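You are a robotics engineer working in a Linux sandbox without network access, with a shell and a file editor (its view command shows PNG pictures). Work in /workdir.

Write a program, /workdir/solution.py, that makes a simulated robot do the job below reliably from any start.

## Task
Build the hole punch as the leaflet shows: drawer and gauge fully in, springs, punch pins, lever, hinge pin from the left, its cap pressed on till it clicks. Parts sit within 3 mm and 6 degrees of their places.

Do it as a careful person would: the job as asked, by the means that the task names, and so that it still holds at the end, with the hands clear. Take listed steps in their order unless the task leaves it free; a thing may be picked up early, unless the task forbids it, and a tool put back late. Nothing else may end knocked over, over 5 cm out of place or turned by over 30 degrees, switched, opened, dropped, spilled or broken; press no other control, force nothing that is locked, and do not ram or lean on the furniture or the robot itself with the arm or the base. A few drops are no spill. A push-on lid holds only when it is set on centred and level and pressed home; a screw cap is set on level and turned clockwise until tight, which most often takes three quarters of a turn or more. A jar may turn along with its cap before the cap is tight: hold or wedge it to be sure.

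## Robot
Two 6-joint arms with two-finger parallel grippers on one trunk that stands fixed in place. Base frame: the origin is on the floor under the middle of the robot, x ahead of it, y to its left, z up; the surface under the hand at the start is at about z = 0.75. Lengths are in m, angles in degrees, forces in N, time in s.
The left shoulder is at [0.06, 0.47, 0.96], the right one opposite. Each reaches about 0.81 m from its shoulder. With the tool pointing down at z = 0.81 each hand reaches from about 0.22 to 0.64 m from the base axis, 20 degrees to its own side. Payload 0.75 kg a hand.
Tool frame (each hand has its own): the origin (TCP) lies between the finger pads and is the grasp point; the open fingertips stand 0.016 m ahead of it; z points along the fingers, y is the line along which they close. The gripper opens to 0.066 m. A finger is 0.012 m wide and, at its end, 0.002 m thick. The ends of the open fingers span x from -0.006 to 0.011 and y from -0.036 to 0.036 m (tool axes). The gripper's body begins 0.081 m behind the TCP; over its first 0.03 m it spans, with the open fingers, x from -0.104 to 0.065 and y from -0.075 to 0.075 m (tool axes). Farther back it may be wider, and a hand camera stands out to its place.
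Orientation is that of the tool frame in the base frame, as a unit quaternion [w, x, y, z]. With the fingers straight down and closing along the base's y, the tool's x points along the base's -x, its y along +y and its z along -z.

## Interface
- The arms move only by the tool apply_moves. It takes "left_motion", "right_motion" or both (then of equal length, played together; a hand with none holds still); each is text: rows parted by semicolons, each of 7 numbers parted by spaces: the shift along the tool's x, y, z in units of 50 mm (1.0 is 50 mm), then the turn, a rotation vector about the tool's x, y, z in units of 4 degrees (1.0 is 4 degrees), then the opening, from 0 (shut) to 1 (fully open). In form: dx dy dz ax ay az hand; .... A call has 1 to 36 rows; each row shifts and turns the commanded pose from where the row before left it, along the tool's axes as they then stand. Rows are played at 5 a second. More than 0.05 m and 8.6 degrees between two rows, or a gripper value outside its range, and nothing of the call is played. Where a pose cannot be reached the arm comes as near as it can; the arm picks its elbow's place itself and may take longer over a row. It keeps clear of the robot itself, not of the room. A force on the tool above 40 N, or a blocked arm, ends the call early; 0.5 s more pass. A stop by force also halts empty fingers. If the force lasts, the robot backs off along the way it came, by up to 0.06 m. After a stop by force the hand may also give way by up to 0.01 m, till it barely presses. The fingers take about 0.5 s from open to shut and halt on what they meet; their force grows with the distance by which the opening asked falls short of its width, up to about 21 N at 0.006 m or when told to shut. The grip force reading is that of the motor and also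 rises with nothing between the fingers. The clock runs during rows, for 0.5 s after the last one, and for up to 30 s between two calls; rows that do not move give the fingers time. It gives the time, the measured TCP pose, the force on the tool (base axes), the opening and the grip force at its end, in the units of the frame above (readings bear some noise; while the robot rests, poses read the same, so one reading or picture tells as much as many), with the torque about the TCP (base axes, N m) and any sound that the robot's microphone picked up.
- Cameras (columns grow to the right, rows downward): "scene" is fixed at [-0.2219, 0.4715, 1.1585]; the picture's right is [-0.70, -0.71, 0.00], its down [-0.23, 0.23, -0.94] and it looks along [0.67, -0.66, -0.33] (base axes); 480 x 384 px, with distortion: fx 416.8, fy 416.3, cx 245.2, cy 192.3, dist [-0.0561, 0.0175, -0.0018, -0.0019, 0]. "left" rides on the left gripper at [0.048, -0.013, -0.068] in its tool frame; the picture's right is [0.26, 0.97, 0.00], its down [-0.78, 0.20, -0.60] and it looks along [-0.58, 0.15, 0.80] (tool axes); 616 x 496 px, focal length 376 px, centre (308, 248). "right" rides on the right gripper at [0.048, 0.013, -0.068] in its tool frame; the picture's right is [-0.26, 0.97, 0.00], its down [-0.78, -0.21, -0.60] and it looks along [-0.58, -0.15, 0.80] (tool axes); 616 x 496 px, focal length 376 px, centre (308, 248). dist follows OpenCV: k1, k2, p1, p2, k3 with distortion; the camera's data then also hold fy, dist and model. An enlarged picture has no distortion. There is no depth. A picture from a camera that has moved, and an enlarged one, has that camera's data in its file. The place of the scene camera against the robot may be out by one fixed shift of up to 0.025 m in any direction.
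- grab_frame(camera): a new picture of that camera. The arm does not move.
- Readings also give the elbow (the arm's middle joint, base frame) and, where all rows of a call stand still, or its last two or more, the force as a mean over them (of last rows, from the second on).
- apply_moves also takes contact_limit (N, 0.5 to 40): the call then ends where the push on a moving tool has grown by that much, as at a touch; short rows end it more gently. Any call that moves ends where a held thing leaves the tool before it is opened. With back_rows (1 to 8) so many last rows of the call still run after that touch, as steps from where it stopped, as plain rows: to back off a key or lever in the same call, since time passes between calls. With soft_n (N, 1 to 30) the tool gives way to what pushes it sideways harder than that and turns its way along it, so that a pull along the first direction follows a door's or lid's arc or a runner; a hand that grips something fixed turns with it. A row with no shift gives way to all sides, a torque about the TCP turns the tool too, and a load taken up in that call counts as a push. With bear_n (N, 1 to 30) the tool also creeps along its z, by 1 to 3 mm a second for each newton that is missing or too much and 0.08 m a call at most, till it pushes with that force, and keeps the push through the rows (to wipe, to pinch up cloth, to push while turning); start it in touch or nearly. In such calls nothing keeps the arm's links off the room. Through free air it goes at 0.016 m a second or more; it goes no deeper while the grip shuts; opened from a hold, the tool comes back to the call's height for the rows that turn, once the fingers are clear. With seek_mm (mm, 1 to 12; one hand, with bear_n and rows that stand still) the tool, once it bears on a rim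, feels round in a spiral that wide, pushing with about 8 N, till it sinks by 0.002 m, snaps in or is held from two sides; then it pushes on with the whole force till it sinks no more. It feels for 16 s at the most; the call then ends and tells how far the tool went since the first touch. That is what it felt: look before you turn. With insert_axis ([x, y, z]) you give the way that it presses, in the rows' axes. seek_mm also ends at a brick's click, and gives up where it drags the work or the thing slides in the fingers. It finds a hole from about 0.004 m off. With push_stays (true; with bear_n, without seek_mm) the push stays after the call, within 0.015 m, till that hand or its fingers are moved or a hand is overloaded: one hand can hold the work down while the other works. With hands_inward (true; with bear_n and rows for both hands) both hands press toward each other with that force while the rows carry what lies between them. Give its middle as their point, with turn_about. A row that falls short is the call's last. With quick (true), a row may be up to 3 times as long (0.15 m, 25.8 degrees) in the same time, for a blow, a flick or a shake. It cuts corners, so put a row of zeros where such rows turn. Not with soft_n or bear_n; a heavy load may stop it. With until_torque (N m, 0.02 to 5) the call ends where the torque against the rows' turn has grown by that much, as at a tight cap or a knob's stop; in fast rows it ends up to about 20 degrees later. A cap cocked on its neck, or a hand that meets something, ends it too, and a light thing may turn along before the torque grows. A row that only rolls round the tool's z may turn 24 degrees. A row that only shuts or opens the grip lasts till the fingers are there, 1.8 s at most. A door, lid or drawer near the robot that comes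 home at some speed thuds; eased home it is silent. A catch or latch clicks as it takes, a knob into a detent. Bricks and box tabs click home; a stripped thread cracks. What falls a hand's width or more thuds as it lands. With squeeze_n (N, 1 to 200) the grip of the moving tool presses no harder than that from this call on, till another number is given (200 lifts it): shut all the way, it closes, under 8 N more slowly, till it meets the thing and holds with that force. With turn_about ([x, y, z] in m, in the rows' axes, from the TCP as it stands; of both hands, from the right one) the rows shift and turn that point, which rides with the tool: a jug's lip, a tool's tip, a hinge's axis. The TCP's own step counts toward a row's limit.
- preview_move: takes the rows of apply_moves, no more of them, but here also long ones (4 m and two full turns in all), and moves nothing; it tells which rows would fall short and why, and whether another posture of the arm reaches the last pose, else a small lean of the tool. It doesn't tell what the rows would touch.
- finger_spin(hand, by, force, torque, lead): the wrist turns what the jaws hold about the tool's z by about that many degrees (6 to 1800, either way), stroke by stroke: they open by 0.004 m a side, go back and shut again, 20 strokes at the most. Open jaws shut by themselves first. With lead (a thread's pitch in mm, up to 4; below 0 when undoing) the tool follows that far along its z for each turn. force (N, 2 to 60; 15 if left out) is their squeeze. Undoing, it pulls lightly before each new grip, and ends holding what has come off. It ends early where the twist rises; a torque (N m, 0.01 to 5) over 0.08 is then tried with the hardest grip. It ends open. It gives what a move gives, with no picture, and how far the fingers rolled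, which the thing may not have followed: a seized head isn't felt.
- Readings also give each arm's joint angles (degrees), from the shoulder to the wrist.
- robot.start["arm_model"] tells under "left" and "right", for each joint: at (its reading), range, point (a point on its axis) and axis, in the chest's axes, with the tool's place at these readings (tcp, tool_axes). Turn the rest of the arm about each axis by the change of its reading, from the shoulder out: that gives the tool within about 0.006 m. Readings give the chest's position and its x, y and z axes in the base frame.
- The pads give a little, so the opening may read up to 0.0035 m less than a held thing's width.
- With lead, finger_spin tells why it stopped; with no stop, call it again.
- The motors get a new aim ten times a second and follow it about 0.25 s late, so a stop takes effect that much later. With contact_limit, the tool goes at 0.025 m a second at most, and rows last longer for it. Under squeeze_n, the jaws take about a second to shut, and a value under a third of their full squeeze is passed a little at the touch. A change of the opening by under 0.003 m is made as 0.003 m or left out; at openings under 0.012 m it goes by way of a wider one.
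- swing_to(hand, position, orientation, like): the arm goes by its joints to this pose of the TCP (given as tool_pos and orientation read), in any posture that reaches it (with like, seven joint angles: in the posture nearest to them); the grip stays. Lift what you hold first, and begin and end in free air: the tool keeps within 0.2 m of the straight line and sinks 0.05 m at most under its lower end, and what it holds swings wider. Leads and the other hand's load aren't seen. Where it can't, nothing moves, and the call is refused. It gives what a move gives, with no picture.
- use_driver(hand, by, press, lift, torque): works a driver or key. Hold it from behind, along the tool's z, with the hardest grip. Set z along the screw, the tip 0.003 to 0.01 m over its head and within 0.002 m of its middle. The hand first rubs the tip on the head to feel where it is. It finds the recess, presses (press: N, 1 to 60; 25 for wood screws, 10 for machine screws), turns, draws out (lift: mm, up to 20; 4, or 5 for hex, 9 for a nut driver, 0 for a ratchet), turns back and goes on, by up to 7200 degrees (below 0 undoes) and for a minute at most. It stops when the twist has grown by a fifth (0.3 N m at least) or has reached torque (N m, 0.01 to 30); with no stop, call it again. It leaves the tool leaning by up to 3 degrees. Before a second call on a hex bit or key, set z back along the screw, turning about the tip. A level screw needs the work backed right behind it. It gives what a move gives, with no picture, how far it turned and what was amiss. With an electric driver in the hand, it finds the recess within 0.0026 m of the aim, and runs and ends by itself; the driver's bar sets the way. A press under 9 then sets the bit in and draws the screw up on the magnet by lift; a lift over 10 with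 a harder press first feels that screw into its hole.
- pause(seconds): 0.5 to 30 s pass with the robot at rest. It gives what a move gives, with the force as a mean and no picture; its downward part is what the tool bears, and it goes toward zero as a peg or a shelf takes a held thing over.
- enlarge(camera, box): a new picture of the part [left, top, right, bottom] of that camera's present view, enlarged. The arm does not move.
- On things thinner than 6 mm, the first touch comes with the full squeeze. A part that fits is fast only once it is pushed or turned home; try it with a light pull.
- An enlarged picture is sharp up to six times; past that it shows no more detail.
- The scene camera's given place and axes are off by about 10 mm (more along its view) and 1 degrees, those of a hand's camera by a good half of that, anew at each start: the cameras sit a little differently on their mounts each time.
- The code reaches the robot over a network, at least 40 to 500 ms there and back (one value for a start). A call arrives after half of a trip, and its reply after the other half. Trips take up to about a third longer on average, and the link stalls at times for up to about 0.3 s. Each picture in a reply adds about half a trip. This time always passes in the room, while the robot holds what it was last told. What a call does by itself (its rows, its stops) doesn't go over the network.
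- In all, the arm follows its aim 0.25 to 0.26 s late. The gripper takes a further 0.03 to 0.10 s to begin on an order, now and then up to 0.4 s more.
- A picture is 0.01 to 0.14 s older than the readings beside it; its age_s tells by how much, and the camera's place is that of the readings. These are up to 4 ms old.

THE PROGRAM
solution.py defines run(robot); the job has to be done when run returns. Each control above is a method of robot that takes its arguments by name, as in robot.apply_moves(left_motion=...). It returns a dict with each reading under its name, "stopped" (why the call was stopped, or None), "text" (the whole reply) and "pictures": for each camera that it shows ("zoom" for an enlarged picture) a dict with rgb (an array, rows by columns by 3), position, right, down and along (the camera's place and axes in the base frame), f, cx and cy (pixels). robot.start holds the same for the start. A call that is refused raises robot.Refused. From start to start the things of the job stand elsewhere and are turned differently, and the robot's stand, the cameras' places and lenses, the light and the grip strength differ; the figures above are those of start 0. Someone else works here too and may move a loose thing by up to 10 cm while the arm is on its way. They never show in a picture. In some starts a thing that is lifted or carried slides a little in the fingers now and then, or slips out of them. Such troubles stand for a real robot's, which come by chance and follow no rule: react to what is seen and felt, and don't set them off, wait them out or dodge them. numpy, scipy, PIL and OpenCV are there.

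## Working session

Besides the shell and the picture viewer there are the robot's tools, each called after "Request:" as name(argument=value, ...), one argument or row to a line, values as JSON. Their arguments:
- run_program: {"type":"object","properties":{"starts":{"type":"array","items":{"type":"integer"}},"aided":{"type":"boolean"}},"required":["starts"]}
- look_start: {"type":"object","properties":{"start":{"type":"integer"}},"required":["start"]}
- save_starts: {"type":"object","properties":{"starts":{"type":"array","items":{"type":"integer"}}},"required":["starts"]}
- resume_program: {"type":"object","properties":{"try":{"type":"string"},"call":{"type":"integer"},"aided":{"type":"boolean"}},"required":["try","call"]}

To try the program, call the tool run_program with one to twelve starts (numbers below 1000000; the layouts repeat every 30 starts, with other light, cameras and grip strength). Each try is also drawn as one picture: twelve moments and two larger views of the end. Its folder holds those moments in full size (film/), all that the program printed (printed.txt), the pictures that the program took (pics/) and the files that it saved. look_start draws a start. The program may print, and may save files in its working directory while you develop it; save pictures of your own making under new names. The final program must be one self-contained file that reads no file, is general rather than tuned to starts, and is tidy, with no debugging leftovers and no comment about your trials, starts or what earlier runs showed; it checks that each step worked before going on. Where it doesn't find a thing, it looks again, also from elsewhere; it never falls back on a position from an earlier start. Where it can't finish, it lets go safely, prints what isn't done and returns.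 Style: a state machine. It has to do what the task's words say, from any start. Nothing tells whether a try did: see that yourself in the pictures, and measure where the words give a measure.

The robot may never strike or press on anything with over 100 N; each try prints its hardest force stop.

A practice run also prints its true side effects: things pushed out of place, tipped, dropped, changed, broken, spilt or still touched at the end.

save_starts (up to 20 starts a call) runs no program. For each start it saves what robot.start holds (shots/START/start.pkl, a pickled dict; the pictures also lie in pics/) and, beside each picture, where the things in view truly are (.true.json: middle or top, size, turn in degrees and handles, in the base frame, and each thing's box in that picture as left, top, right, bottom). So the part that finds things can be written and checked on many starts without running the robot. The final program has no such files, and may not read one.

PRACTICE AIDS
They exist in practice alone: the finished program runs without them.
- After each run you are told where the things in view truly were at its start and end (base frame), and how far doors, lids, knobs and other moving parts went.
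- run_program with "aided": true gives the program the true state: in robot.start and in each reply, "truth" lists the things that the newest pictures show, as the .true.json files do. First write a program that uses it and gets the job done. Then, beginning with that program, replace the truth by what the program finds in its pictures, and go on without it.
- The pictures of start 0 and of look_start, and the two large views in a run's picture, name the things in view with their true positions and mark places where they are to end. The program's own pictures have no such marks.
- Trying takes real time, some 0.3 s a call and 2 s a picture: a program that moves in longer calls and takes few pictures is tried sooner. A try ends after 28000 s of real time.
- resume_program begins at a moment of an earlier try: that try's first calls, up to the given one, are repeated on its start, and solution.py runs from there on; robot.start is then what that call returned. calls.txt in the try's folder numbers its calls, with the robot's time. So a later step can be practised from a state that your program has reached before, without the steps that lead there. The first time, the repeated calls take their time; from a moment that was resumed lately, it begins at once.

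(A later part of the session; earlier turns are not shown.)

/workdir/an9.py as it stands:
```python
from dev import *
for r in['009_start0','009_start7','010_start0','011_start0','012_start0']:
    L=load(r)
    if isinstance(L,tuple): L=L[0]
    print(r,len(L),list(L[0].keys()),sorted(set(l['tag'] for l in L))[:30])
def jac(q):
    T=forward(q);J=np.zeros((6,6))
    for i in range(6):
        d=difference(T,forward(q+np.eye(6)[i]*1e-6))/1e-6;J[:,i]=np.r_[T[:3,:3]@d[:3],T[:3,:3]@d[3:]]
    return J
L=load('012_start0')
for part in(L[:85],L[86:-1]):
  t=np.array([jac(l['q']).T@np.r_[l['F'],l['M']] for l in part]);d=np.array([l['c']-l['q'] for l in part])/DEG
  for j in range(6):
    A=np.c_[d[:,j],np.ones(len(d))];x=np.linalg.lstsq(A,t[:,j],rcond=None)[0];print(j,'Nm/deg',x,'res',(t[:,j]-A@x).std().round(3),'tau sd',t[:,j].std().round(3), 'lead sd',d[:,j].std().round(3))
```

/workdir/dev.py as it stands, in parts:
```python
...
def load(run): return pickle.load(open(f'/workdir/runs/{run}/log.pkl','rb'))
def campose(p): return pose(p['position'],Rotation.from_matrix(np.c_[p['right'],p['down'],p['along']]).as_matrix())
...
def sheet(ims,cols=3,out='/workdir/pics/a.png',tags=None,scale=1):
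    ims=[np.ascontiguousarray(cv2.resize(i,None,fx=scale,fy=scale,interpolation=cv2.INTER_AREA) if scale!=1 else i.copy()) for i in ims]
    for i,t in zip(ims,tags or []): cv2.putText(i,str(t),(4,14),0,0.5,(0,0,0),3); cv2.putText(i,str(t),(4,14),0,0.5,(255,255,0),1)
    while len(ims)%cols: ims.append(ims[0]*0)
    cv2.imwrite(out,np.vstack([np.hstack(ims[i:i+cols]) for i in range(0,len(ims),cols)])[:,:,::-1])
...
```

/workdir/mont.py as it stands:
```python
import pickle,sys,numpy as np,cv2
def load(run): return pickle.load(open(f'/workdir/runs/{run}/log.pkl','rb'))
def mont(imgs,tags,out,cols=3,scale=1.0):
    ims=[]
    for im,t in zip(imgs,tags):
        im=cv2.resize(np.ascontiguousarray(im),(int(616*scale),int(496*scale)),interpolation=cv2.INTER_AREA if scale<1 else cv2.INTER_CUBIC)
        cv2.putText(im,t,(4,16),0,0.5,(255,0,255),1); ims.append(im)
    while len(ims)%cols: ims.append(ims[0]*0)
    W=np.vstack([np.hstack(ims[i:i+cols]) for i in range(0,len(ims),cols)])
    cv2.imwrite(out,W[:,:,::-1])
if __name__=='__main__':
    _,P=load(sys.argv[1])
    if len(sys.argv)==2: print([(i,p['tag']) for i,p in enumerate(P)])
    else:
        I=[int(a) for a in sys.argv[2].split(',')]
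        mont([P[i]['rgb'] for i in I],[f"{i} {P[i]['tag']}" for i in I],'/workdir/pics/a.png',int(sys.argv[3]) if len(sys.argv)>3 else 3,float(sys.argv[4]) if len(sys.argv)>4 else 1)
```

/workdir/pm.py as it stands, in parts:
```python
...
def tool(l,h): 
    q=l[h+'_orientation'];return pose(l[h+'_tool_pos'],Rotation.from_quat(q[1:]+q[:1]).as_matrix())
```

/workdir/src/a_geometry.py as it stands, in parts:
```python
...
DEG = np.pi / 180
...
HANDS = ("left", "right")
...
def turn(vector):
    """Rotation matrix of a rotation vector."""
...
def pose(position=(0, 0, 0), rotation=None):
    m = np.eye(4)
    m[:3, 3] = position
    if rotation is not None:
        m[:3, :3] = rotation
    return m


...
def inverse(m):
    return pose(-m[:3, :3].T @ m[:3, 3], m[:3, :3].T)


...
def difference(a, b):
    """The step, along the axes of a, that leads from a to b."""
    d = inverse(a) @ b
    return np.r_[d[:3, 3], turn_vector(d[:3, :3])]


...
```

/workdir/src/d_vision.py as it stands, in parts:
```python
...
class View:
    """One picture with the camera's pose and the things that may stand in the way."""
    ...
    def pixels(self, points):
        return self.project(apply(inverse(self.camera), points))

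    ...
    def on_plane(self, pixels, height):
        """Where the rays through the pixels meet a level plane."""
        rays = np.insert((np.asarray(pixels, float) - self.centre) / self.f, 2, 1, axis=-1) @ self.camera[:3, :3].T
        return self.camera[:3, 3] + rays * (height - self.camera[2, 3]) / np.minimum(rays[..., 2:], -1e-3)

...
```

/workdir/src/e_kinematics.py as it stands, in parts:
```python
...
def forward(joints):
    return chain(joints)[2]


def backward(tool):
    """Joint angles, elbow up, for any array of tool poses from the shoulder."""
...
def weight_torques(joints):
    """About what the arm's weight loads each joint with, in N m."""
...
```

```bash
cd /workdir; sed -i '2,5d' an9.py; python3 an9.py
python3 - <<'E'
import json,glob,numpy as np
for s in range(30):
    T={}
    for c in('scene','left','right'):
        for t in json.load(open(f'/workdir/shots/{s}/pics/000_{c}.true.json'))['things']: T[t['name']+str(t.get('centre'))]=t
    b=[t for t in T.values() if t['name']=='punch base'][0]['centre']
    o=[]
    for t in T.values():
        if t['name'] in('chip drawer','paper gauge','return spring','punch pin','punch lever','hinge pin','pin cap','punch base','punch parts board'):continue
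        if 'foot_top_z' not in t: o.append(str(t)[:150]);continue
        o.append(f"{t['name'][-12:]} ({(t['centre'][0]-b[0])*1000:.0f},{(t['centre'][1]-b[1])*1000:.0f}) h{(t['foot_top_z'][1]-0.762)*1000:.0f}"+(f" yaw{t['yaw']:.0f}" if 'leaf' in t['name'] else f" {t['size'][0]*1000:.0f}x{t['size'][1]*1000:.0f}"))
    print(s,b[:2],'; '.join(o))
E
```

```text
0 Nm/deg [-0.906  0.035] res 0.407 tau sd 0.514 lead sd 0.347
1 Nm/deg [-1.459 -1.052] res 1.026 tau sd 1.406 lead sd 0.659
2 Nm/deg [-4.003 -1.973] res 1.009 tau sd 2.19 lead sd 0.485
3 Nm/deg [-0.056  0.018] res 0.198 tau sd 0.199 lead sd 0.22
4 Nm/deg [0.656 0.044] res 1.203 tau sd 1.212 lead sd 0.229
5 Nm/deg [-0.131  0.007] res 0.067 tau sd 0.081 lead sd 0.348
0 Nm/deg [-0.769 -0.007] res 0.193 tau sd 0.317 lead sd 0.327
1 Nm/deg [-1.144 -0.503] res 0.761 tau sd 0.924 lead sd 0.458
2 Nm/deg [-4.272 -2.011] res 0.872 tau sd 1.962 lead sd 0.412
3 Nm/deg [-0.403  0.002] res 0.229 tau sd 0.243 lead sd 0.204
4 Nm/deg [-2.197  0.067] res 0.929 tau sd 1.052 lead sd 0.224
5 Nm/deg [-0.119 -0.004] res 0.076 tau sd 0.085 lead sd 0.317
0 [0.375, -0.05] unch leaflet (288,-12) h253 yaw-88; index card (285,370) h-9 127x76
1 [0.325, -0.05] unch leaflet (271,-19) h253 yaw-90
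2 [0.425, 0.05] {'name': 'stationery drawer', 'centre': [0.414, 0.1, 0.637], 'handles': [[0.245, 0.1, 0.659]], 'moves': 'slides', 'axis': [-1.0, 0.0, 0.0], 'now': 0.0
3 [0.325, -0.05] unch leaflet (280,-19) h253 yaw-87; index card (285,370) h-9 127x76
4 [0.375, -0.05] unch leaflet (279,-26) h253 yaw-90
5 [0.325, -0.15] unch leaflet (278,20) h253 yaw-90; index card (285,370) h-9 127x76
6 [0.375, -0.1] unch leaflet (288,-31) h253 yaw-85
7 [0.375, 0.0] unch leaflet (284,17) h253 yaw-92; {'name': 'stationery drawer', 'centre': [0.364, 0.05, 0.637], 'handles': [[0.195, 0.05, 0.659]], 'moves': 'slides', 'axis': [-1.0, 0.0, 0.0], 'now': 0
8 [0.325, -0.1] unch leaflet (278,-23) h253 yaw-92; index card (285,370) h-9 127x76
9 [0.425, 0.05] {'name': 'stationery drawer', 'centre': [0.414, 0.1, 0.637], 'handles': [[0.245, 0.1, 0.659]], 'moves': 'slides', 'axis': [-1.0, 0.0, 0.0], 'now': 0.0; unch leaflet (280,29) h253 yaw-90
10 [0.375, 0.0] unch leaflet (288,21) h253 yaw-94; {'name': 'stationery drawer', 'centre': [0.364, 0.05, 0.637], 'handles': [[0.195, 0.05, 0.659]], 'moves': 'slides', 'axis': [-1.0, 0.0, 0.0], 'now': 0; index card (285,370) h-9 127x76
11 [0.325, -0.05] unch leaflet (276,14) h253 yaw-90; index card (285,370) h-9 127x76
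12 [0.325, -0.05] unch leaflet (286,25) h253 yaw-93; index card (285,370) h-9 127x76
13 [0.325, -0.05] unch leaflet (281,-13) h253 yaw-91; index card (285,370) h-9 127x76
14 [0.325, -0.05] unch leaflet (288,-23) h253 yaw-95
15 [0.325, -0.1] unch leaflet (282,-9) h253 yaw-91
16 [0.375, 0.0] unch leaflet (284,-13) h253 yaw-91; {'name': 'stationery drawer', 'centre': [0.364, 0.05, 0.637], 'handles': [[0.195, 0.05, 0.659]], 'moves': 'slides', 'axis': [-1.0, 0.0, 0.0], 'now': 0
17 [0.425, 0.0] {'name': 'stationery drawer', 'centre': [0.414, 0.05, 0.637], 'handles': [[0.245, 0.05, 0.659]], 'moves': 'slides', 'axis': [-1.0, 0.0, 0.0], 'now': 0; unch leaflet (278,-16) h253 yaw-89
18 [0.425, 0.05] {'name': 'stationery drawer', 'centre': [0.414, 0.1, 0.637], 'handles': [[0.245, 0.1, 0.659]], 'moves': 'slides', 'axis': [-1.0, 0.0, 0.0], 'now': 0.0; unch leaflet (279,12) h253 yaw-88
19 [0.375, 0.0] {'name': 'stationery drawer', 'centre': [0.364, 0.05, 0.637], 'handles': [[0.195, 0.05, 0.659]], 'moves': 'slides', 'axis': [-1.0, 0.0, 0.0], 'now': 0; unch leaflet (286,4) h253 yaw-94
20 [0.325, -0.1] unch leaflet (270,0) h253 yaw-90; index card (285,370) h-9 127x76
21 [0.325, -0.1] unch leaflet (280,4) h253 yaw-92; index card (285,370) h-9 127x76
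22 [0.325, -0.15] unch leaflet (273,2) h253 yaw-89
23 [0.325, 0.0] unch leaflet (289,-24) h253 yaw-85; index card (285,370) h-9 127x76
24 [0.325, 0.05] unch leaflet (282,-25) h253 yaw-90
25 [0.325, -0.05] unch leaflet (272,11) h253 yaw-90
26 [0.325, -0.15] unch leaflet (277,-48) h253 yaw-89; index card (285,370) h-9 127x76
27 [0.325, -0.1] unch leaflet (287,14) h253 yaw-87; index card (285,370) h-9 127x76
28 [0.325, -0.05] unch leaflet (276,-26) h253 yaw-92
29 [0.325, -0.05] unch leaflet (275,-13) h253 yaw-89; index card (285,370) h-9 127x76
```

```bash
cd /workdir; cat f10.py; python3 mont.py 008_start3; python3 - <<'E'
from dev import *
_,P=load('006_start0')
sheet([P[i]['rgb'] for i in(41,13,21,35,33,37)],3,scale=0.8)
E
```

```text
from pm2 import *
import lib1
UP,FORE,HAND,KINK=0.30594,0.3,0.2,np.arctan(0.2)
def Rz(a): return turn(Z*a)
def Ry(a): return turn(Y*a)
def fk(q,S):
    R=Rz(q[0]);e=S+R@Ry(q[1]+KINK)@Z*UP;R=R@Ry(q[1]+q[2]);w=e+R@Z*FORE;R=R@Rz(q[3])@Ry(q[4])@Rz(q[5])
    return pose(w+R@Z*HAND,R)
for s in (0,1,5,9):
  st=pickle.load(open(f'shots/{s}/start.pkl','rb'));print(st['chest position'],st['chest axes'])
  for h in HANDS:
    m=st['arm_model'][h];k=1 if h=='right' else -1
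    q=np.radians(m['at'])[lib1.J6]*[k,1,1,k,1,k];S=np.array(m['point'][1])
    print(h,m['at'],fmt(inverse(fk(q,S))@pose(m['tcp'],np.array(m['tool_axes']).T)),S,np.linalg.norm(np.subtract(m['point'][3],S)),np.linalg.norm(np.subtract(m['point'][5],m['point'][3])),np.linalg.norm(np.subtract(m['point'][5],m['tcp'])))
_,P=load('006_start0');print({k:v for k,v in P[1].items() if k not in('rgb','last')});print(P[1]['last'])
[(0, 'own'), (1, 'own'), (2, 'own'), (3, 'own'), (4, 'own'), (5, 'own'), (6, 'own'), (7, 'own'), (8, 'out'), (9, 'wide'), (10, 'out'), (11, 'out'), (12, 'wide'), (13, 'out'), (14, 'wide')]
```

View /workdir/pics/a.png

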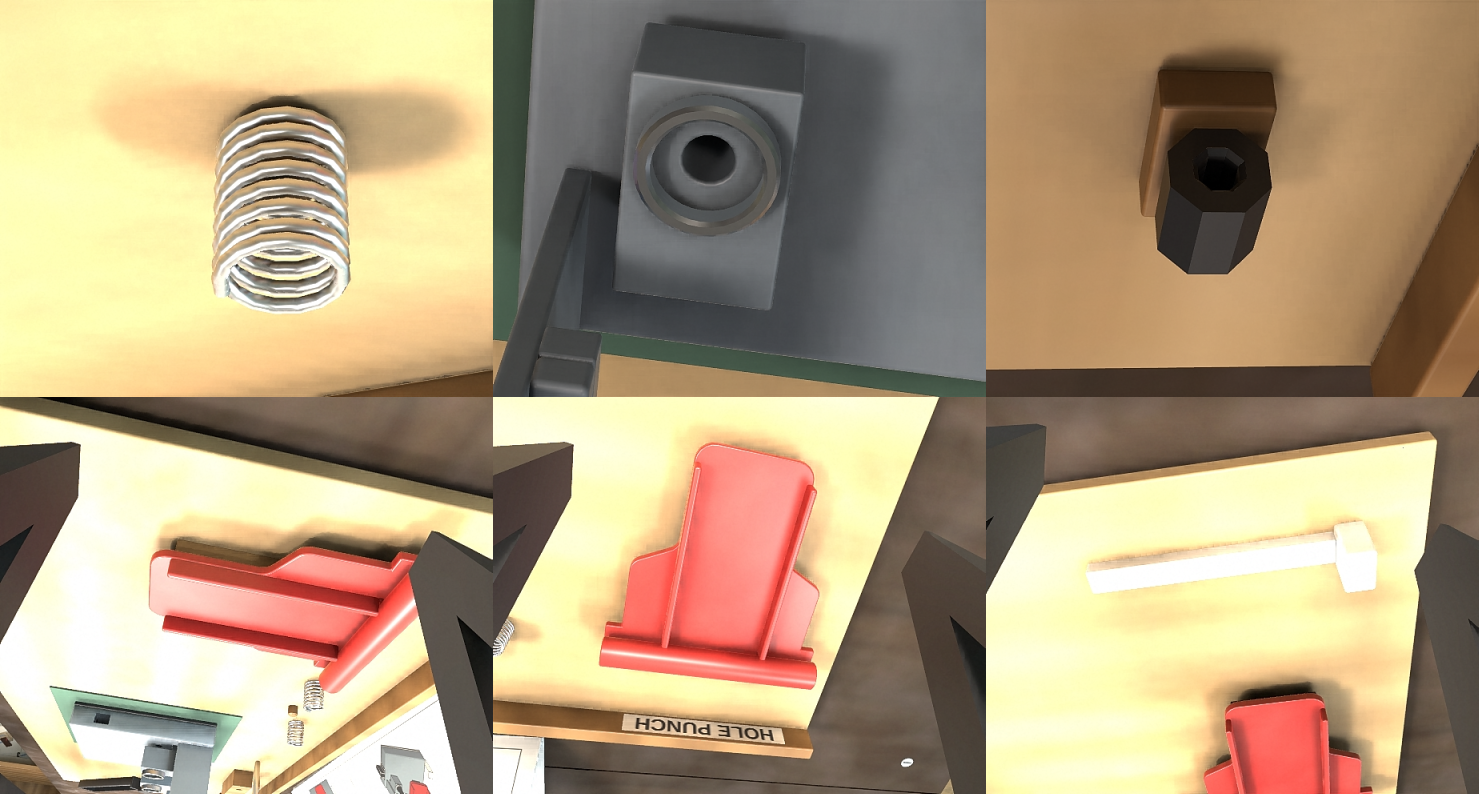

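```bash
cd /workdir; cat > e9.py <<'E'
import pickle
def qtool(o,h):
    q=o[h+'_orientation'];return pose(o[h+'_tool_pos'],Rotation.from_quat(list(q[1:])+list(q[:1])).as_matrix())
def lead(q):
    t=weight_torques(q)
    return np.array([0,-(0.14+0.136*t[1]),-0.148*t[2],0,-0.05,0])*DEG,np.array([0.29,0.15+0.079*t[1],0.43,0.15,0.14,0.27])*DEG
def run(robot):
    log=[];rng=np.random.default_rng(1)
    S={h:pose([0.06,0.47*k,0.96]) for h,k in zip(HANDS,(1,-1))};q={};c={}
    def read(o):
        for h in HANDS:q[h]=backward(inverse(S[h])@qtool(o,h))
    def swing(h,M):
        r=Rotation.from_matrix(M[:3,:3]).as_quat()
        read(robot.swing_to(hand=h,position=[float(v) for v in M[:3,3]],orientation=[float(r[3])]+[float(v) for v in r[:3]]));c[h]=backward(inverse(S[h])@M)
    T=[0]
    def play(cs,tag):
        A={};q0=dict(q)
        for h in cs:
            rows=[]
            for k in cs[h]:
                d=difference(forward(c[h]),forward(k));c[h]=k
                rows.append(' '.join(f'{v:.6f}' for v in(*(d[:3]/0.05),*(d[3:]/4/DEG),1)))
            A[h+'_motion']=';'.join(rows)
        o=robot.apply_moves(**A);read(o)
        for h in cs: log.append(dict(h=h,tag=tag,dt=o['time_s']-T[0],q0=q0[h],q=q[h],cs=np.array(cs[h]),stopped=o['stopped']))
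        T[0]=o['time_s']
    D=np.diag([-1.,1,-1])
    for x,y,z,yaw,tilt in[(0.36,0.17,0.92,-1.5,0.35),(0.30,0.35,0.88,-0.3,0),(0.46,0.2,0.92,-0.5,0.5),(0.25,0.2,0.88,0,0.2),(0.45,0.33,0.88,0.2,0.3)]:
        for h,k in zip(HANDS,(1,-1)): swing(h,pose([x,y*k,z],turn(Z*k*yaw)@turn(Y*-tilt)@D))
        home=dict(q)
        for i in range(8):
            cs={}
            for h in HANDS:
                a=rng.choice([-1,1],6)*rng.uniform(0.5,2,6)*DEG
                a=np.where(np.abs(q[h]+a-home[h])>2.5*DEG,-a,a);m,b=lead(q[h]+a)
                cs[h]=[q[h]+a*s+m+b*np.sign(a) for s in(0.3,0.7,0.93,1,1,1,1)]+[q[h]+a+m]
            play(cs,'slide')
            play({h:[c[h]]*20 for h in HANDS},'rest')
            for n in(10,30):
                cs={}
                for h in HANDS:
                    m,b=lead(q[h]);a=rng.uniform(-0.9,0.9,6)
                    cs[h]=[q[h]+m+a*b]*n+[q[h]+m]
                play(cs,f'creep{n}')
    for h,k in zip(HANDS,(1,-1)): swing(h,pose([0.3,0.4*k,1.0],D))
    pickle.dump(log,open('log.pkl','wb'))
E
cat src/a_geometry.py src/e_kinematics.py e9.py > solution.py
python3 - <<'E'
import pickle
for s in(0,1,5,9,22):
    st=pickle.load(open(f'/workdir/shots/{s}/start.pkl','rb'));print(st['chest position'],st['arm_model']['left']['point'][1],st['left_tool_pos'],st['right_tool_pos'])
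E
```

```text
[0.0001, -0.0001, 0.96] [0.06, 0.47, 0.0] [0.3287, 0.1302, 0.9809] [0.3015, -0.185, 1.0923]
[0.0002, 0.0001, 0.9599] [0.06, 0.47, 0.0] [0.3454, 0.0744, 1.0297] [0.3008, -0.1861, 1.0801]
[0.0001, -0.0001, 0.9599] [0.06, 0.47, 0.0] [0.3506, 0.0349, 1.0053] [0.3086, -0.2824, 1.0809]
[0.0001, 0.0001, 0.9598] [0.06, 0.47, 0.0] [0.3149, 0.1612, 1.0346] [0.3389, -0.0977, 1.0083]
[-0.0, 0.0001, 0.9601] [0.06, 0.47, 0.0] [0.2874, -0.0093, 0.9782] [0.3944, -0.3437, 1.0201]
```

Request:
run_program(
  starts=[0,7],
)

```text
start 0: the program ran to its end; ended at 710 s after 172 calls; force stops 0; side effects: none; picture: runs/013_start0/film.png
truly, at the start (base frame, m): chip drawer middle [0.339, -0.333, 0.771], turned 48.0 degrees; paper gauge middle [0.293, 0.213, 0.773], turned -90.0 degrees; return spring middle [0.492, 0.041, 0.771], turned 38.0 degrees; punch pin middle [0.492, -0.103, 0.783], turned -168.0 degrees; return spring middle [0.48, 0.125, 0.771], turned -90.0 degrees; punch pin middle [0.508, -0.177, 0.783], turned -115.0 degrees; punch lever middle [0.429, 0.225, 0.779], turned -90.0 degrees; hinge pin middle [0.434, -0.316, 0.774], turned 0.0 degrees; pin cap middle [0.49, -0.328, 0.774], turned -157.0 degrees; punch base middle [0.375, -0.05, 0.806], turned -90.0 degrees; punch parts board middle [0.395, -0.05, 0.765], turned -90.0 degrees; punch leaflet middle [0.663, -0.062, 0.883], turned -88.0 degrees; index card middle [0.66, 0.32, 0.751], turned -87.0 degrees
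truly, at the end (base frame, m): chip drawer middle [0.339, -0.333, 0.771], turned 48.0 degrees; paper gauge middle [0.293, 0.213, 0.773], turned -90.0 degrees; return spring middle [0.492, 0.041, 0.771], turned 38.0 degrees; punch pin middle [0.492, -0.103, 0.783], turned -168.0 degrees; return spring middle [0.48, 0.125, 0.771], turned -90.0 degrees; punch lever middle [0.429, 0.225, 0.779], turned -90.0 degrees; hinge pin middle [0.434, -0.316, 0.774], turned 0.0 degrees; pin cap middle [0.49, -0.328, 0.774], turned -157.0 degrees; punch base middle [0.375, -0.05, 0.806], turned -90.0 degrees; punch parts board middle [0.395, -0.05, 0.765], turned -90.0 degrees; index card middle [0.66, 0.32, 0.751], turned -87.0 degrees
truly, parts that move: white-clipped folder cover turns from 0 (shut) to 182 (open) degrees: -0 at the start, -0 to -0 on the way, -0 at the end; manila folder cover turns from 0 (shut) to 182 (open) degrees: -0 at the start, -0 to -0 on the way, -0 at the end

start 7: the program ran to its end; ended at 688 s after 172 calls; force stops 0; side effects: none; picture: runs/013_start7/film.png
truly, at the start (base frame, m): chip drawer middle [0.327, -0.325, 0.771], turned -111.0 degrees; paper gauge middle [0.293, 0.263, 0.773], turned -90.0 degrees; return spring middle [0.5, 0.071, 0.771], turned 102.0 degrees; punch pin middle [0.487, -0.125, 0.783], turned -90.0 degrees; return spring middle [0.497, 0.201, 0.771], turned 6.0 degrees; punch pin middle [0.46, -0.158, 0.783], turned 101.0 degrees; punch lever middle [0.429, 0.275, 0.779], turned -90.0 degrees; hinge pin middle [0.434, -0.266, 0.774], turned 0.0 degrees; pin cap middle [0.49, -0.278, 0.774], turned -157.0 degrees; punch base middle [0.375, 0.0, 0.806], turned -90.0 degrees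; punch parts board middle [0.395, 0.0, 0.765], turned -90.0 degrees; punch leaflet middle [0.659, 0.017, 0.883], turned -92.0 degrees; stationery drawer middle [0.364, 0.05, 0.637], slid to 0.0 (shut 0.0, open 0.27)
truly, at the end (base frame, m): chip drawer middle [0.327, -0.325, 0.771], turned -111.0 degrees; paper gauge middle [0.293, 0.263, 0.773], turned -90.0 degrees; return spring middle [0.5, 0.071, 0.771], turned 102.0 degrees; punch pin middle [0.487, -0.125, 0.783], turned -90.0 degrees; return spring middle [0.497, 0.201, 0.771], turned 6.0 degrees; punch pin middle [0.46, -0.158, 0.783], turned 101.0 degrees; punch lever middle [0.429, 0.275, 0.779], turned -90.0 degrees; hinge pin middle [0.434, -0.266, 0.774], turned 0.0 degrees; pin cap middle [0.49, -0.278, 0.774], turned -157.0 degrees; index card middle [0.66, 0.37, 0.751], turned -87.0 degrees
truly, parts that move: stationery drawer slides from 0 (shut) to 270 (open) mm: 0 at the start, 0 to 0 on the way, 0 at the end; white-clipped folder cover turns from 0 (shut) to 182 (open) degrees: -0 at the start, -0 to -0 on the way, -0 at the end; manila folder cover turns from 0 (shut) to 182 (open) degrees: -0 at the start, -0 to -0 on the way, -0 at the end; navy folder cover turns from 0 (shut) to 182 (open) degrees: -0 at the start, -0 to -0 on the way, -0 at the end
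```

```bash
cd /workdir; cat > an10.py <<'E'
from dev import *
def lead(q):
    t=weight_torques(q)
    return np.array([0,-(0.14+0.136*t[1]),-0.148*t[2],0,-0.05,0])*DEG,np.array([0.29,0.15+0.079*t[1],0.43,0.15,0.14,0.27])*DEG
for r in('013_start0','013_start7'):
  L=load(r)
  for h in HANDS:
    S=[l for l in L if l['h']==h and l['tag']=='slide']
    print(r,h,'dt',[np.mean([l['dt'] for l in L if l['tag']==t]).round(1) for t in('slide','rest','creep10','creep30')])
    for j in range(6):
        y=np.array([l['cs'][-2][j]-l['q'][j] for l in S])/DEG;s=np.array([np.sign(l['cs'][-2][j]-l['cs'][-1][j]) for l in S]);t=np.array([weight_torques(l['q'])[j] for l in S])
        A=np.c_[np.ones(len(y)),s]
        if j in(1,2,3,4): A=np.c_[A,t,s*np.abs(t)]
        x=np.linalg.lstsq(A,y,rcond=None)[0]
        o=f'J{j+1} t {t.min():.1f}..{t.max():.1f} fit {x} res {(y-A@x).std():.3f} |'
        for tag in('rest','creep10','creep30'):
            C=[l for l in L if l['h']==h and l['tag']==tag]
            u=np.array([(l['cs'][0]-l['q0']-lead(l['q0'])[0])[j] for l in C])/DEG;d=np.array([(l['q']-l['q0'])[j] for l in C])/DEG
            if tag=='rest': o+=f' rest {d.mean():.3f}±{d.std():.3f}';continue
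            A=np.c_[u,np.ones(len(u))];x=np.linalg.lstsq(A,d,rcond=None)[0];o+=f' {tag} {x} ±{(d-A@x).std():.3f}'
        print(o)
E
python3 an10.py
```

```text
013_start0 left dt [np.float64(2.9), np.float64(4.8), np.float64(3.0), np.float64(7.0)]
J1 t 0.0..0.0 fit [0.004 0.317] res 0.127 | rest 0.002±0.027 creep10 [0.157 0.02 ] ±0.040 creep30 [0.124 0.003] ±0.032
J2 t 3.6..6.4 fit [-0.191  0.177 -0.12   0.07 ] res 0.115 | rest -0.018±0.030 creep10 [ 0.055 -0.009] ±0.046 creep30 [ 0.157 -0.031] ±0.040
J3 t 2.8..3.8 fit [-0.011  0.501 -0.144 -0.023] res 0.150 | rest 0.002±0.081 creep10 [ 0.066 -0.019] ±0.062 creep30 [ 0.499 -0.009] ±0.080
J4 t -0.1..0.2 fit [0.04  0.078 0.149 0.557] res 0.198 | rest -0.013±0.087 creep10 [ 0.413 -0.044] ±0.152 creep30 [-0.204 -0.014] ±0.141
J5 t -0.1..0.4 fit [-0.006  0.152 -0.212 -0.279] res 0.161 | rest -0.004±0.086 creep10 [0.523 0.024] ±0.176 creep30 [0.934 0.006] ±0.181
J6 t 0.0..0.0 fit [-0.02   0.239] res 0.260 | rest 0.004±0.107 creep10 [0.072 0.065] ±0.169 creep30 [0.214 0.009] ±0.143
013_start0 right dt [np.float64(2.9), np.float64(4.8), np.float64(3.0), np.float64(7.0)]
J1 t 0.0..0.0 fit [-0.014  0.228] res 0.107 | rest 0.003±0.038 creep10 [ 0.198 -0.002] ±0.051 creep30 [0.222 0.007] ±0.039
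J2 t 3.6..6.4 fit [-0.183  0.051 -0.123  0.094] res 0.127 | rest -0.015±0.035 creep10 [ 0.057 -0.013] ±0.039 creep30 [ 0.187 -0.034] ±0.068
J3 t 2.9..3.9 fit [ 0.209  0.579 -0.197 -0.075] res 0.161 | rest -0.022±0.077 creep10 [ 0.251 -0.014] ±0.067 creep30 [ 0.402 -0.021] ±0.108
J4 t -0.2..0.1 fit [ 0.     0.176 -0.423 -0.182] res 0.176 | rest -0.009±0.080 creep10 [ 0.149 -0.026] ±0.159 creep30 [-0.126  0.022] ±0.168
J5 t -0.0..0.4 fit [-0.051  0.222 -0.614 -0.387] res 0.209 | rest -0.004±0.098 creep10 [0.044 0.061] ±0.173 creep30 [0.565 0.025] ±0.172
J6 t 0.0..0.0 fit [-0.041  0.313] res 0.230 | rest 0.013±0.103 creep10 [-0.212 -0.008] ±0.163 creep30 [0.047 0.003] ±0.157
013_start7 left dt [np.float64(2.7), np.float64(4.7), np.float64(2.9), np.float64(6.9)]
J1 t 0.0..0.0 fit [-0.004  0.269] res 0.099 | rest -0.003±0.035 creep10 [0.083 0.009] ±0.041 creep30 [0.234 0.002] ±0.051
J2 t 3.6..6.5 fit [ 0.091  0.054 -0.178  0.098] res 0.112 | rest -0.010±0.036 creep10 [ 0.06  -0.014] ±0.036 creep30 [ 0.099 -0.024] ±0.039
J3 t 2.8..3.8 fit [-0.905  0.783  0.132 -0.13 ] res 0.127 | rest -0.024±0.074 creep10 [0.267 0.001] ±0.052 creep30 [ 0.416 -0.019] ±0.076
J4 t -0.1..0.2 fit [-0.014  0.213 -0.363 -0.4  ] res 0.173 | rest 0.014±0.124 creep10 [ 0.43  -0.026] ±0.161 creep30 [0.152 0.037] ±0.166
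J5 t -0.1..0.4 fit [ 0.033  0.124 -0.825 -0.028] res 0.109 | rest 0.001±0.080 creep10 [0.632 0.01 ] ±0.172 creep30 [ 0.458 -0.009] ±0.164
J6 t 0.0..0.0 fit [0.068 0.325] res 0.218 | rest 0.005±0.140 creep10 [-0.023  0.04 ] ±0.139 creep30 [ 0.391 -0.036] ±0.143
013_start7 right dt [np.float64(2.7), np.float64(4.7), np.float64(2.9), np.float64(6.9)]
J1 t 0.0..0.0 fit [0.01  0.326] res 0.094 | rest -0.005±0.037 creep10 [0.032 0.005] ±0.034 creep30 [ 0.264 -0.017] ±0.037
J2 t 3.6..6.3 fit [-0.165  0.224 -0.116  0.063] res 0.109 | rest -0.007±0.036 creep10 [ 0.026 -0.015] ±0.034 creep30 [ 0.18  -0.035] ±0.046
J3 t 2.8..3.8 fit [ 0.72   0.563 -0.381 -0.054] res 0.147 | rest -0.048±0.065 creep10 [0.263 0.011] ±0.083 creep30 [ 0.523 -0.032] ±0.078
J4 t -0.2..0.1 fit [-0.017  0.103 -0.421  0.314] res 0.183 | rest 0.018±0.107 creep10 [ 0.22  -0.002] ±0.132 creep30 [0.96  0.016] ±0.181
J5 t -0.0..0.4 fit [-0.09   0.121  0.028  0.227] res 0.170 | rest 0.028±0.133 creep10 [ 0.152 -0.003] ±0.138 creep30 [ 0.616 -0.012] ±0.129
J6 t 0.0..0.0 fit [0.071 0.189] res 0.179 | rest -0.012±0.120 creep10 [0.361 0.005] ±0.162 creep30 [-0.038 -0.012] ±0.225
```

```bash
cd /workdir; cat > an11.py <<'E'
from dev import *
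L=load('012_start0')
j=np.array([l['j'] for l in L])[:,[0,1,3,4,5,6]]*[-1,1,1,-1,1,-1];q=np.array([l['q'] for l in L])/DEG;c=np.array([l['c'] for l in L])/DEG
print((q-j).mean(0),(q-j).std(0))
for i in range(1,12): print(L[i]['tag'],q[i]-c[i],j[i]-c[i])
E
python3 an11.py; cat e7.py | head -50
```

```text
[ 0.002 -0.045  0.059 -0.018 -0.046 -0.027] [0.043 0.044 0.053 0.074 0.068 0.092]
rand0 [ 0.291  0.39   0.174 -0.208 -0.076  0.591] [ 0.302  0.43   0.074 -0.014  0.073  0.439]
more0 [ 0.419  0.411  0.319 -0.062  0.206  0.382] [ 0.402  0.43   0.274 -0.014  0.273  0.339]
rand0 [-0.385  1.752  1.004  0.217 -0.207 -0.12 ] [-0.394  1.776  1.038  0.23  -0.288 -0.045]
more0 [-0.491  1.913  0.753  0.376  0.103 -0.323] [-0.494  1.876  0.738  0.33   0.112 -0.245]
rand0 [-0.2    1.616  0.198  0.118  0.084  0.157] [-0.231  1.658  0.161  0.184  0.082  0.105]
more0 [-0.373  1.772  0.022  0.281  0.201  0.018] [-0.431  1.758 -0.039  0.384  0.182 -0.095]
rand0 [ 0.301  0.298  1.426 -0.069 -0.448  0.177] [ 0.289  0.319  1.309 -0.148 -0.354  0.306]
more0 [ 0.554  0.406  1.061 -0.304  0.003  0.579] [ 0.489  0.419  1.009 -0.148  0.046  0.506]
rand0 [ 0.431  1.6    0.054 -0.052  0.045  0.118] [ 0.464  1.689 -0.014 -0.059  0.034  0.214]
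more0 [ 0.481  1.481  0.145 -0.234 -0.013  0.465] [ 0.464  1.489  0.086 -0.159 -0.066  0.314]
rand0 [-0.405  0.308  1.022  0.241 -0.124 -0.489] [-0.414  0.305  1.006  0.285 -0.096 -0.449]
import pickle
def run(robot):
    D=np.diag([-1.,1,-1]);M=pose([0.36,0.12,0.90],turn(Z*-1.5)@turn(Y*-0.35)@D)
    q=Rotation.from_matrix(M[:3,:3]).as_quat();log=[]
    def show(o,tag):
        o=robot.pause(seconds=1)
        log.append((tag,{k:v for k,v in o.items() if k!='pictures'}))
    sw=lambda:robot.swing_to(hand='left',position=[float(v) for v in M[:3,3]],orientation=[float(q[3])]+[float(v) for v in q[:3]])
    sw();robot.pause(seconds=30);robot.pause(seconds=30)
    for tag,r,n in[('zero','0 0 0 0 0 0 1',5),('tiny','0.00001 0 0 0 0 0 1',12),('small','0.001 0 0 0 0 0 1',12),('pm','0.006 0 0 0 0 0 1;-0.006 0 0 0 0 0 1',12),('pm2','0.04 0 0 0 0 0 1;-0.04 0 0 0 0 0 1',12),('pm2z','0.04 0 0 0 0 0 1;-0.04 0 0 0 0 0 1;0 0 0 0 0 0 1;0 0 0 0 0 0 1',8)]:
        for i in range(n): o=robot.apply_moves(left_motion=r);show(o,tag)
    for i in range(8): show(sw(),'swing')
    for i in range(8): show(robot.apply_moves(left_motion='0.04 0 0 0 0 0 1;-0.04 0 0 0 0 0 1',contact_limit=30),'cl')
    pickle.dump(log,open('log.pkl','wb'))
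```

```bash
cd /workdir; cat > e10.py <<'E'
import pickle
def run(robot):
    D=np.diag([-1.,1,-1]);M=pose([0.36,0.02,0.90],turn(Z*-1.2)@turn(Y*-0.35)@D)
    q=Rotation.from_matrix(M[:3,:3]).as_quat();log=[]
    def show(o,tag):
        p=robot.enlarge(camera='left',box=[205,60,411,226])['pictures']['zoom']
        log.append((tag,{k:v for k,v in o.items() if k!='pictures'},p))
    robot.swing_to(hand='left',position=[float(v) for v in M[:3,3]],orientation=[float(q[3])]+[float(v) for v in q[:3]])
    robot.pause(seconds=30);show(robot.pause(seconds=30),'p')
    for tag,r,n in[('zero','0 0 0 0 0 0 1',3),('pm','0.006 0 0 0 0 0 1;-0.006 0 0 0 0 0 1',10),('pm2','0.04 0 0 0 0 0 1;-0.04 0 0 0 0 0 1',6),('step','0 0.02 0 0 0 0 1',14)]:
        for i in range(n): show(robot.apply_moves(left_motion=r),tag)
    pickle.dump(log,open('log.pkl','wb'))
E
cat src/a_geometry.py e10.py > solution.py
```

```text
(no output)
```

Request:
run_program(
  starts=[0],
)

```text
start 0: the program ran to its end; ended at 113 s after 70 calls; force stops 0; side effects: none; picture: runs/014_start0/film.png
truly, at the start (base frame, m): chip drawer middle [0.339, -0.333, 0.771], turned 48.0 degrees; paper gauge middle [0.293, 0.213, 0.773], turned -90.0 degrees; return spring middle [0.492, 0.041, 0.771], turned 38.0 degrees; punch pin middle [0.492, -0.103, 0.783], turned -168.0 degrees; return spring middle [0.48, 0.125, 0.771], turned -90.0 degrees; punch pin middle [0.508, -0.177, 0.783], turned -115.0 degrees; punch lever middle [0.429, 0.225, 0.779], turned -90.0 degrees; hinge pin middle [0.434, -0.316, 0.774], turned 0.0 degrees; pin cap middle [0.49, -0.328, 0.774], turned -157.0 degrees; punch base middle [0.375, -0.05, 0.806], turned -90.0 degrees; punch parts board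 middle [0.395, -0.05, 0.765], turned -90.0 degrees; punch leaflet middle [0.663, -0.062, 0.883], turned -88.0 degrees; index card middle [0.66, 0.32, 0.751], turned -87.0 degrees
truly, at the end (base frame, m): chip drawer middle [0.339, -0.333, 0.771], turned 48.0 degrees; paper gauge middle [0.293, 0.213, 0.773], turned -90.0 degrees; return spring middle [0.492, 0.041, 0.771], turned 38.0 degrees; punch pin middle [0.492, -0.103, 0.783], turned -168.0 degrees; return spring middle [0.48, 0.125, 0.771], turned -90.0 degrees; punch pin middle [0.508, -0.177, 0.783], turned -115.0 degrees; punch lever middle [0.429, 0.225, 0.779], turned -90.0 degrees; hinge pin middle [0.434, -0.316, 0.774], turned 0.0 degrees; pin cap middle [0.49, -0.328, 0.774], turned -157.0 degrees; punch base middle [0.375, -0.05, 0.806], turned -90.0 degrees; punch parts board middle [0.395, -0.05, 0.765], turned -90.0 degrees; punch leaflet middle [0.663, -0.062, 0.883], turned -88.0 degrees; index card middle [0.66, 0.32, 0.751], turned -87.0 degrees
```

```bash
cd /workdir; cat > an12.py <<'E'
from dev import *
from pm import tool
L=load('014_start0')
g=lambda p:cv2.cvtColor(p['rgb'],cv2.COLOR_RGB2GRAY).astype(np.float32)
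p0=L[0][2];v=View(p0,campose(p0));P=v.on_plane([[308,248]],0.78);w=np.eye(2,3,dtype=np.float32)
print('mm/px',np.linalg.norm(P-v.camera[:3,3])/v.f*1000)
for tag,o,p in L:
    _,w=cv2.findTransformECC(g(p0),g(p),w,cv2.MOTION_EUCLIDEAN,(3,100,1e-6),None,5)
    u=View(p,campose(p));m=inverse(tool(L[0][1],'left'))@campose(p0);u2=View(p,tool(o,'left')@m)
    print(tag,'image',w@[308,248,1]-[308,248],'cam read',u.pixels(P)[0]-[308,248],'tool read',u2.pixels(P)[0]-[308,248])
E
python3 an12.py
```

```text
mm/px 0.18138106424257547
p image [-0.  0.] cam read [-0.  0.] tool read [-0.  0.]
zero image [0.292 0.278] cam read [0.068 0.066] tool read [-0.048  0.372]
zero image [0.38 0.42] cam read [0.111 0.174] tool read [-0.048  0.372]
zero image [0.572 0.637] cam read [0.104 0.587] tool read [-0.048  0.372]
pm image [0.747 0.859] cam read [0.14  0.653] tool read [0.368 1.039]
pm image [0.799 0.966] cam read [0.233 0.761] tool read [0.368 1.039]
pm image [1.124 1.279] cam read [0.224 0.803] tool read [0.368 1.039]
pm image [1.202 0.017] cam read [ 0.55  -0.143] tool read [-0.699  0.509]
pm image [1.397 1.021] cam read [0.515 0.432] tool read [0.605 1.426]
pm image [1.425 1.496] cam read [0.153 1.455] tool read [0.605 1.426]
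pm image [1.57  2.042] cam read [0.683 1.899] tool read [0.557 1.799]
pm image [1.711 2.385] cam read [0.729 2.251] tool read [0.689 2.451]
pm image [1.98  1.515] cam read [1.191 1.342] tool read [1.069 1.72 ]
pm image [2.158 0.985] cam read [1.092 0.511] tool read [0.938 1.068]
pm2 image [2.27  0.237] cam read [0.934 0.133] tool read [ 0.325 -0.576]
pm2 image [2.346 0.828] cam read [1.011 0.426] tool read [ 0.79  -0.281]
pm2 image [2.369 1.44 ] cam read [0.869 0.724] tool read [-1.021  1.347]
pm2 image [2.454 4.348] cam read [0.724 3.49 ] tool read [0.462 2.546]
pm2 image [2.643 5.696] cam read [0.747 4.977] tool read [0.831 3.587]
pm2 image [2.684 6.22 ] cam read [0.78  5.153] tool read [-0.332  5.784]
step image [2.653 7.377] cam read [3.241 6.54 ] tool read [-0.248  6.808]
step image [10.607  8.568] cam read [8.658 8.19 ] tool read [3.607 8.217]
step image [10.157 10.286] cam read [ 8.452 10.377] tool read [7.24  9.727]
step image [ 1.877 11.287] cam read [ 1.755 11.811] tool read [ 2.357 10.161]
step image [-6.01   9.165] cam read [-3.709  7.845] tool read [-6.129  5.754]
step image [-14.72    7.389] cam read [-10.429   4.375] tool read [-12.898   4.323]
step image [-23.926   5.6  ] cam read [-18.494   3.932] tool read [-20.467   2.956]
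step image [-25.203   5.79 ] cam read [-19.028   4.463] tool read [-21.674   2.357]
step image [-34.402   4.618] cam read [-27.725  -0.12 ] tool read [-29.508  -0.075]
step image [-36.397  -2.603] cam read [-29.728  -6.459] tool read [-30.487  -6.837]
step image [-47.375  -4.307] cam read [-39.225  -7.87 ] tool read [-38.558  -8.525]
step image [-53.627  -6.19 ] cam read [-44.645 -11.508] tool read [-45.999 -11.999]
step image [-59.756  -7.64 ] cam read [-49.122 -12.394] tool read [-49.701 -13.151]
step image [-65.543  -8.67 ] cam read [-53.597 -15.06 ] tool read [-55.56  -13.245]
```

```bash
cd /workdir; cat > an13.py <<'E'
from dev import *
exec(open('an10.py').read().split('for r in')[0])
def jac(q):
    T=forward(q);J=np.zeros((6,6))
    for i in range(6):
        d=difference(T,forward(q+np.eye(6)[i]*1e-6))/1e-6;J[:,i]=np.r_[T[:3,:3]@d[:3],T[:3,:3]@d[3:]]
    return J
L=load('013_start0')+load('013_start7')
for tag in('rest','creep10','creep30'):
    C=[l for l in L if l['tag']==tag]
    A=np.array([np.c_[jac(l['q0'])*(l['cs'][0]-l['q0']-lead(l['q0'])[0]),jac(l['q0'])[:,1:3]*DEG] for l in C]);d=np.array([jac(l['q0'])@(l['q']-l['q0']) for l in C])
    w=np.r_[[1/0.2e-3]*3,[1/(0.12*DEG)]*3]
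    x=np.linalg.lstsq((A*w[:,None]).reshape(-1,8),(d*w).ravel(),rcond=None)[0];r=d-A@x
    print(tag,x,'moved',d.std(0)*np.r_[[1000]*3,[57.3]*3],'res',r.std(0)*np.r_[[1000]*3,[57.3]*3])
    if tag=='creep10': print((r*np.r_[[1000]*3,[57.3]*3])[::2][:16])
C=[l for l in L if l['tag']=='slide']
d=np.array([jac(l['q'])@(l['q']-l['cs'][-1]+lead(l['q'])[0]) for l in C]);print('slide',d.mean(0)*np.r_[[1000]*3,[57.3]*3],d.std(0)*np.r_[[1000]*3,[57.3]*3])
E
python3 an13.py
```

```text
rest [ 0.115  0.145  0.237  0.152  0.359  0.1   -0.021 -0.013] moved [0.293 0.291 0.215 0.074 0.079 0.061] res [0.199 0.193 0.142 0.069 0.067 0.059]
creep10 [ 0.127  0.073  0.25   0.221  0.144  0.237 -0.012  0.008] moved [0.548 0.451 0.368 0.135 0.146 0.106] res [0.45  0.385 0.279 0.125 0.128 0.099]
[[ 0.252 -0.47   0.254 -0.089 -0.139 -0.242]
 [ 1.019  0.725 -0.086  0.234 -0.097 -0.152]
 [-0.503 -0.151 -0.056 -0.051  0.104 -0.007]
 [ 0.046 -0.031 -0.07  -0.092 -0.086 -0.092]
 [ 0.368  0.249  0.299 -0.022 -0.05  -0.094]
 [-0.224  0.751 -0.449  0.225  0.086 -0.005]
 [-0.131  0.072 -0.06   0.013  0.034 -0.011]
 [-0.633  0.253 -0.071  0.013  0.194 -0.093]
 [-0.078  0.027  0.086  0.005  0.029 -0.027]
 [-0.306  0.237 -0.112  0.042  0.138  0.025]
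 [ 0.08   0.403 -0.146  0.017 -0.046 -0.126]
 [ 0.515  0.191 -0.343  0.012 -0.184 -0.14 ]
 [ 0.336 -0.136  0.186  0.002 -0.003  0.021]
 [ 1.626 -0.23   0.287 -0.175 -0.416 -0.034]
 [ 1.413 -0.234  0.664 -0.177 -0.442 -0.056]
 [ 0.848 -0.19   0.261 -0.045 -0.092  0.043]]
creep30 [ 0.177  0.197  0.441  0.327  0.51   0.1   -0.027 -0.019] moved [0.704 0.599 0.665 0.151 0.163 0.117] res [0.488 0.428 0.303 0.125 0.133 0.114]
slide [-0.071 -0.027  0.18  -0.007  0.004  0.021] [0.828 0.827 0.698 0.155 0.176 0.156]
```

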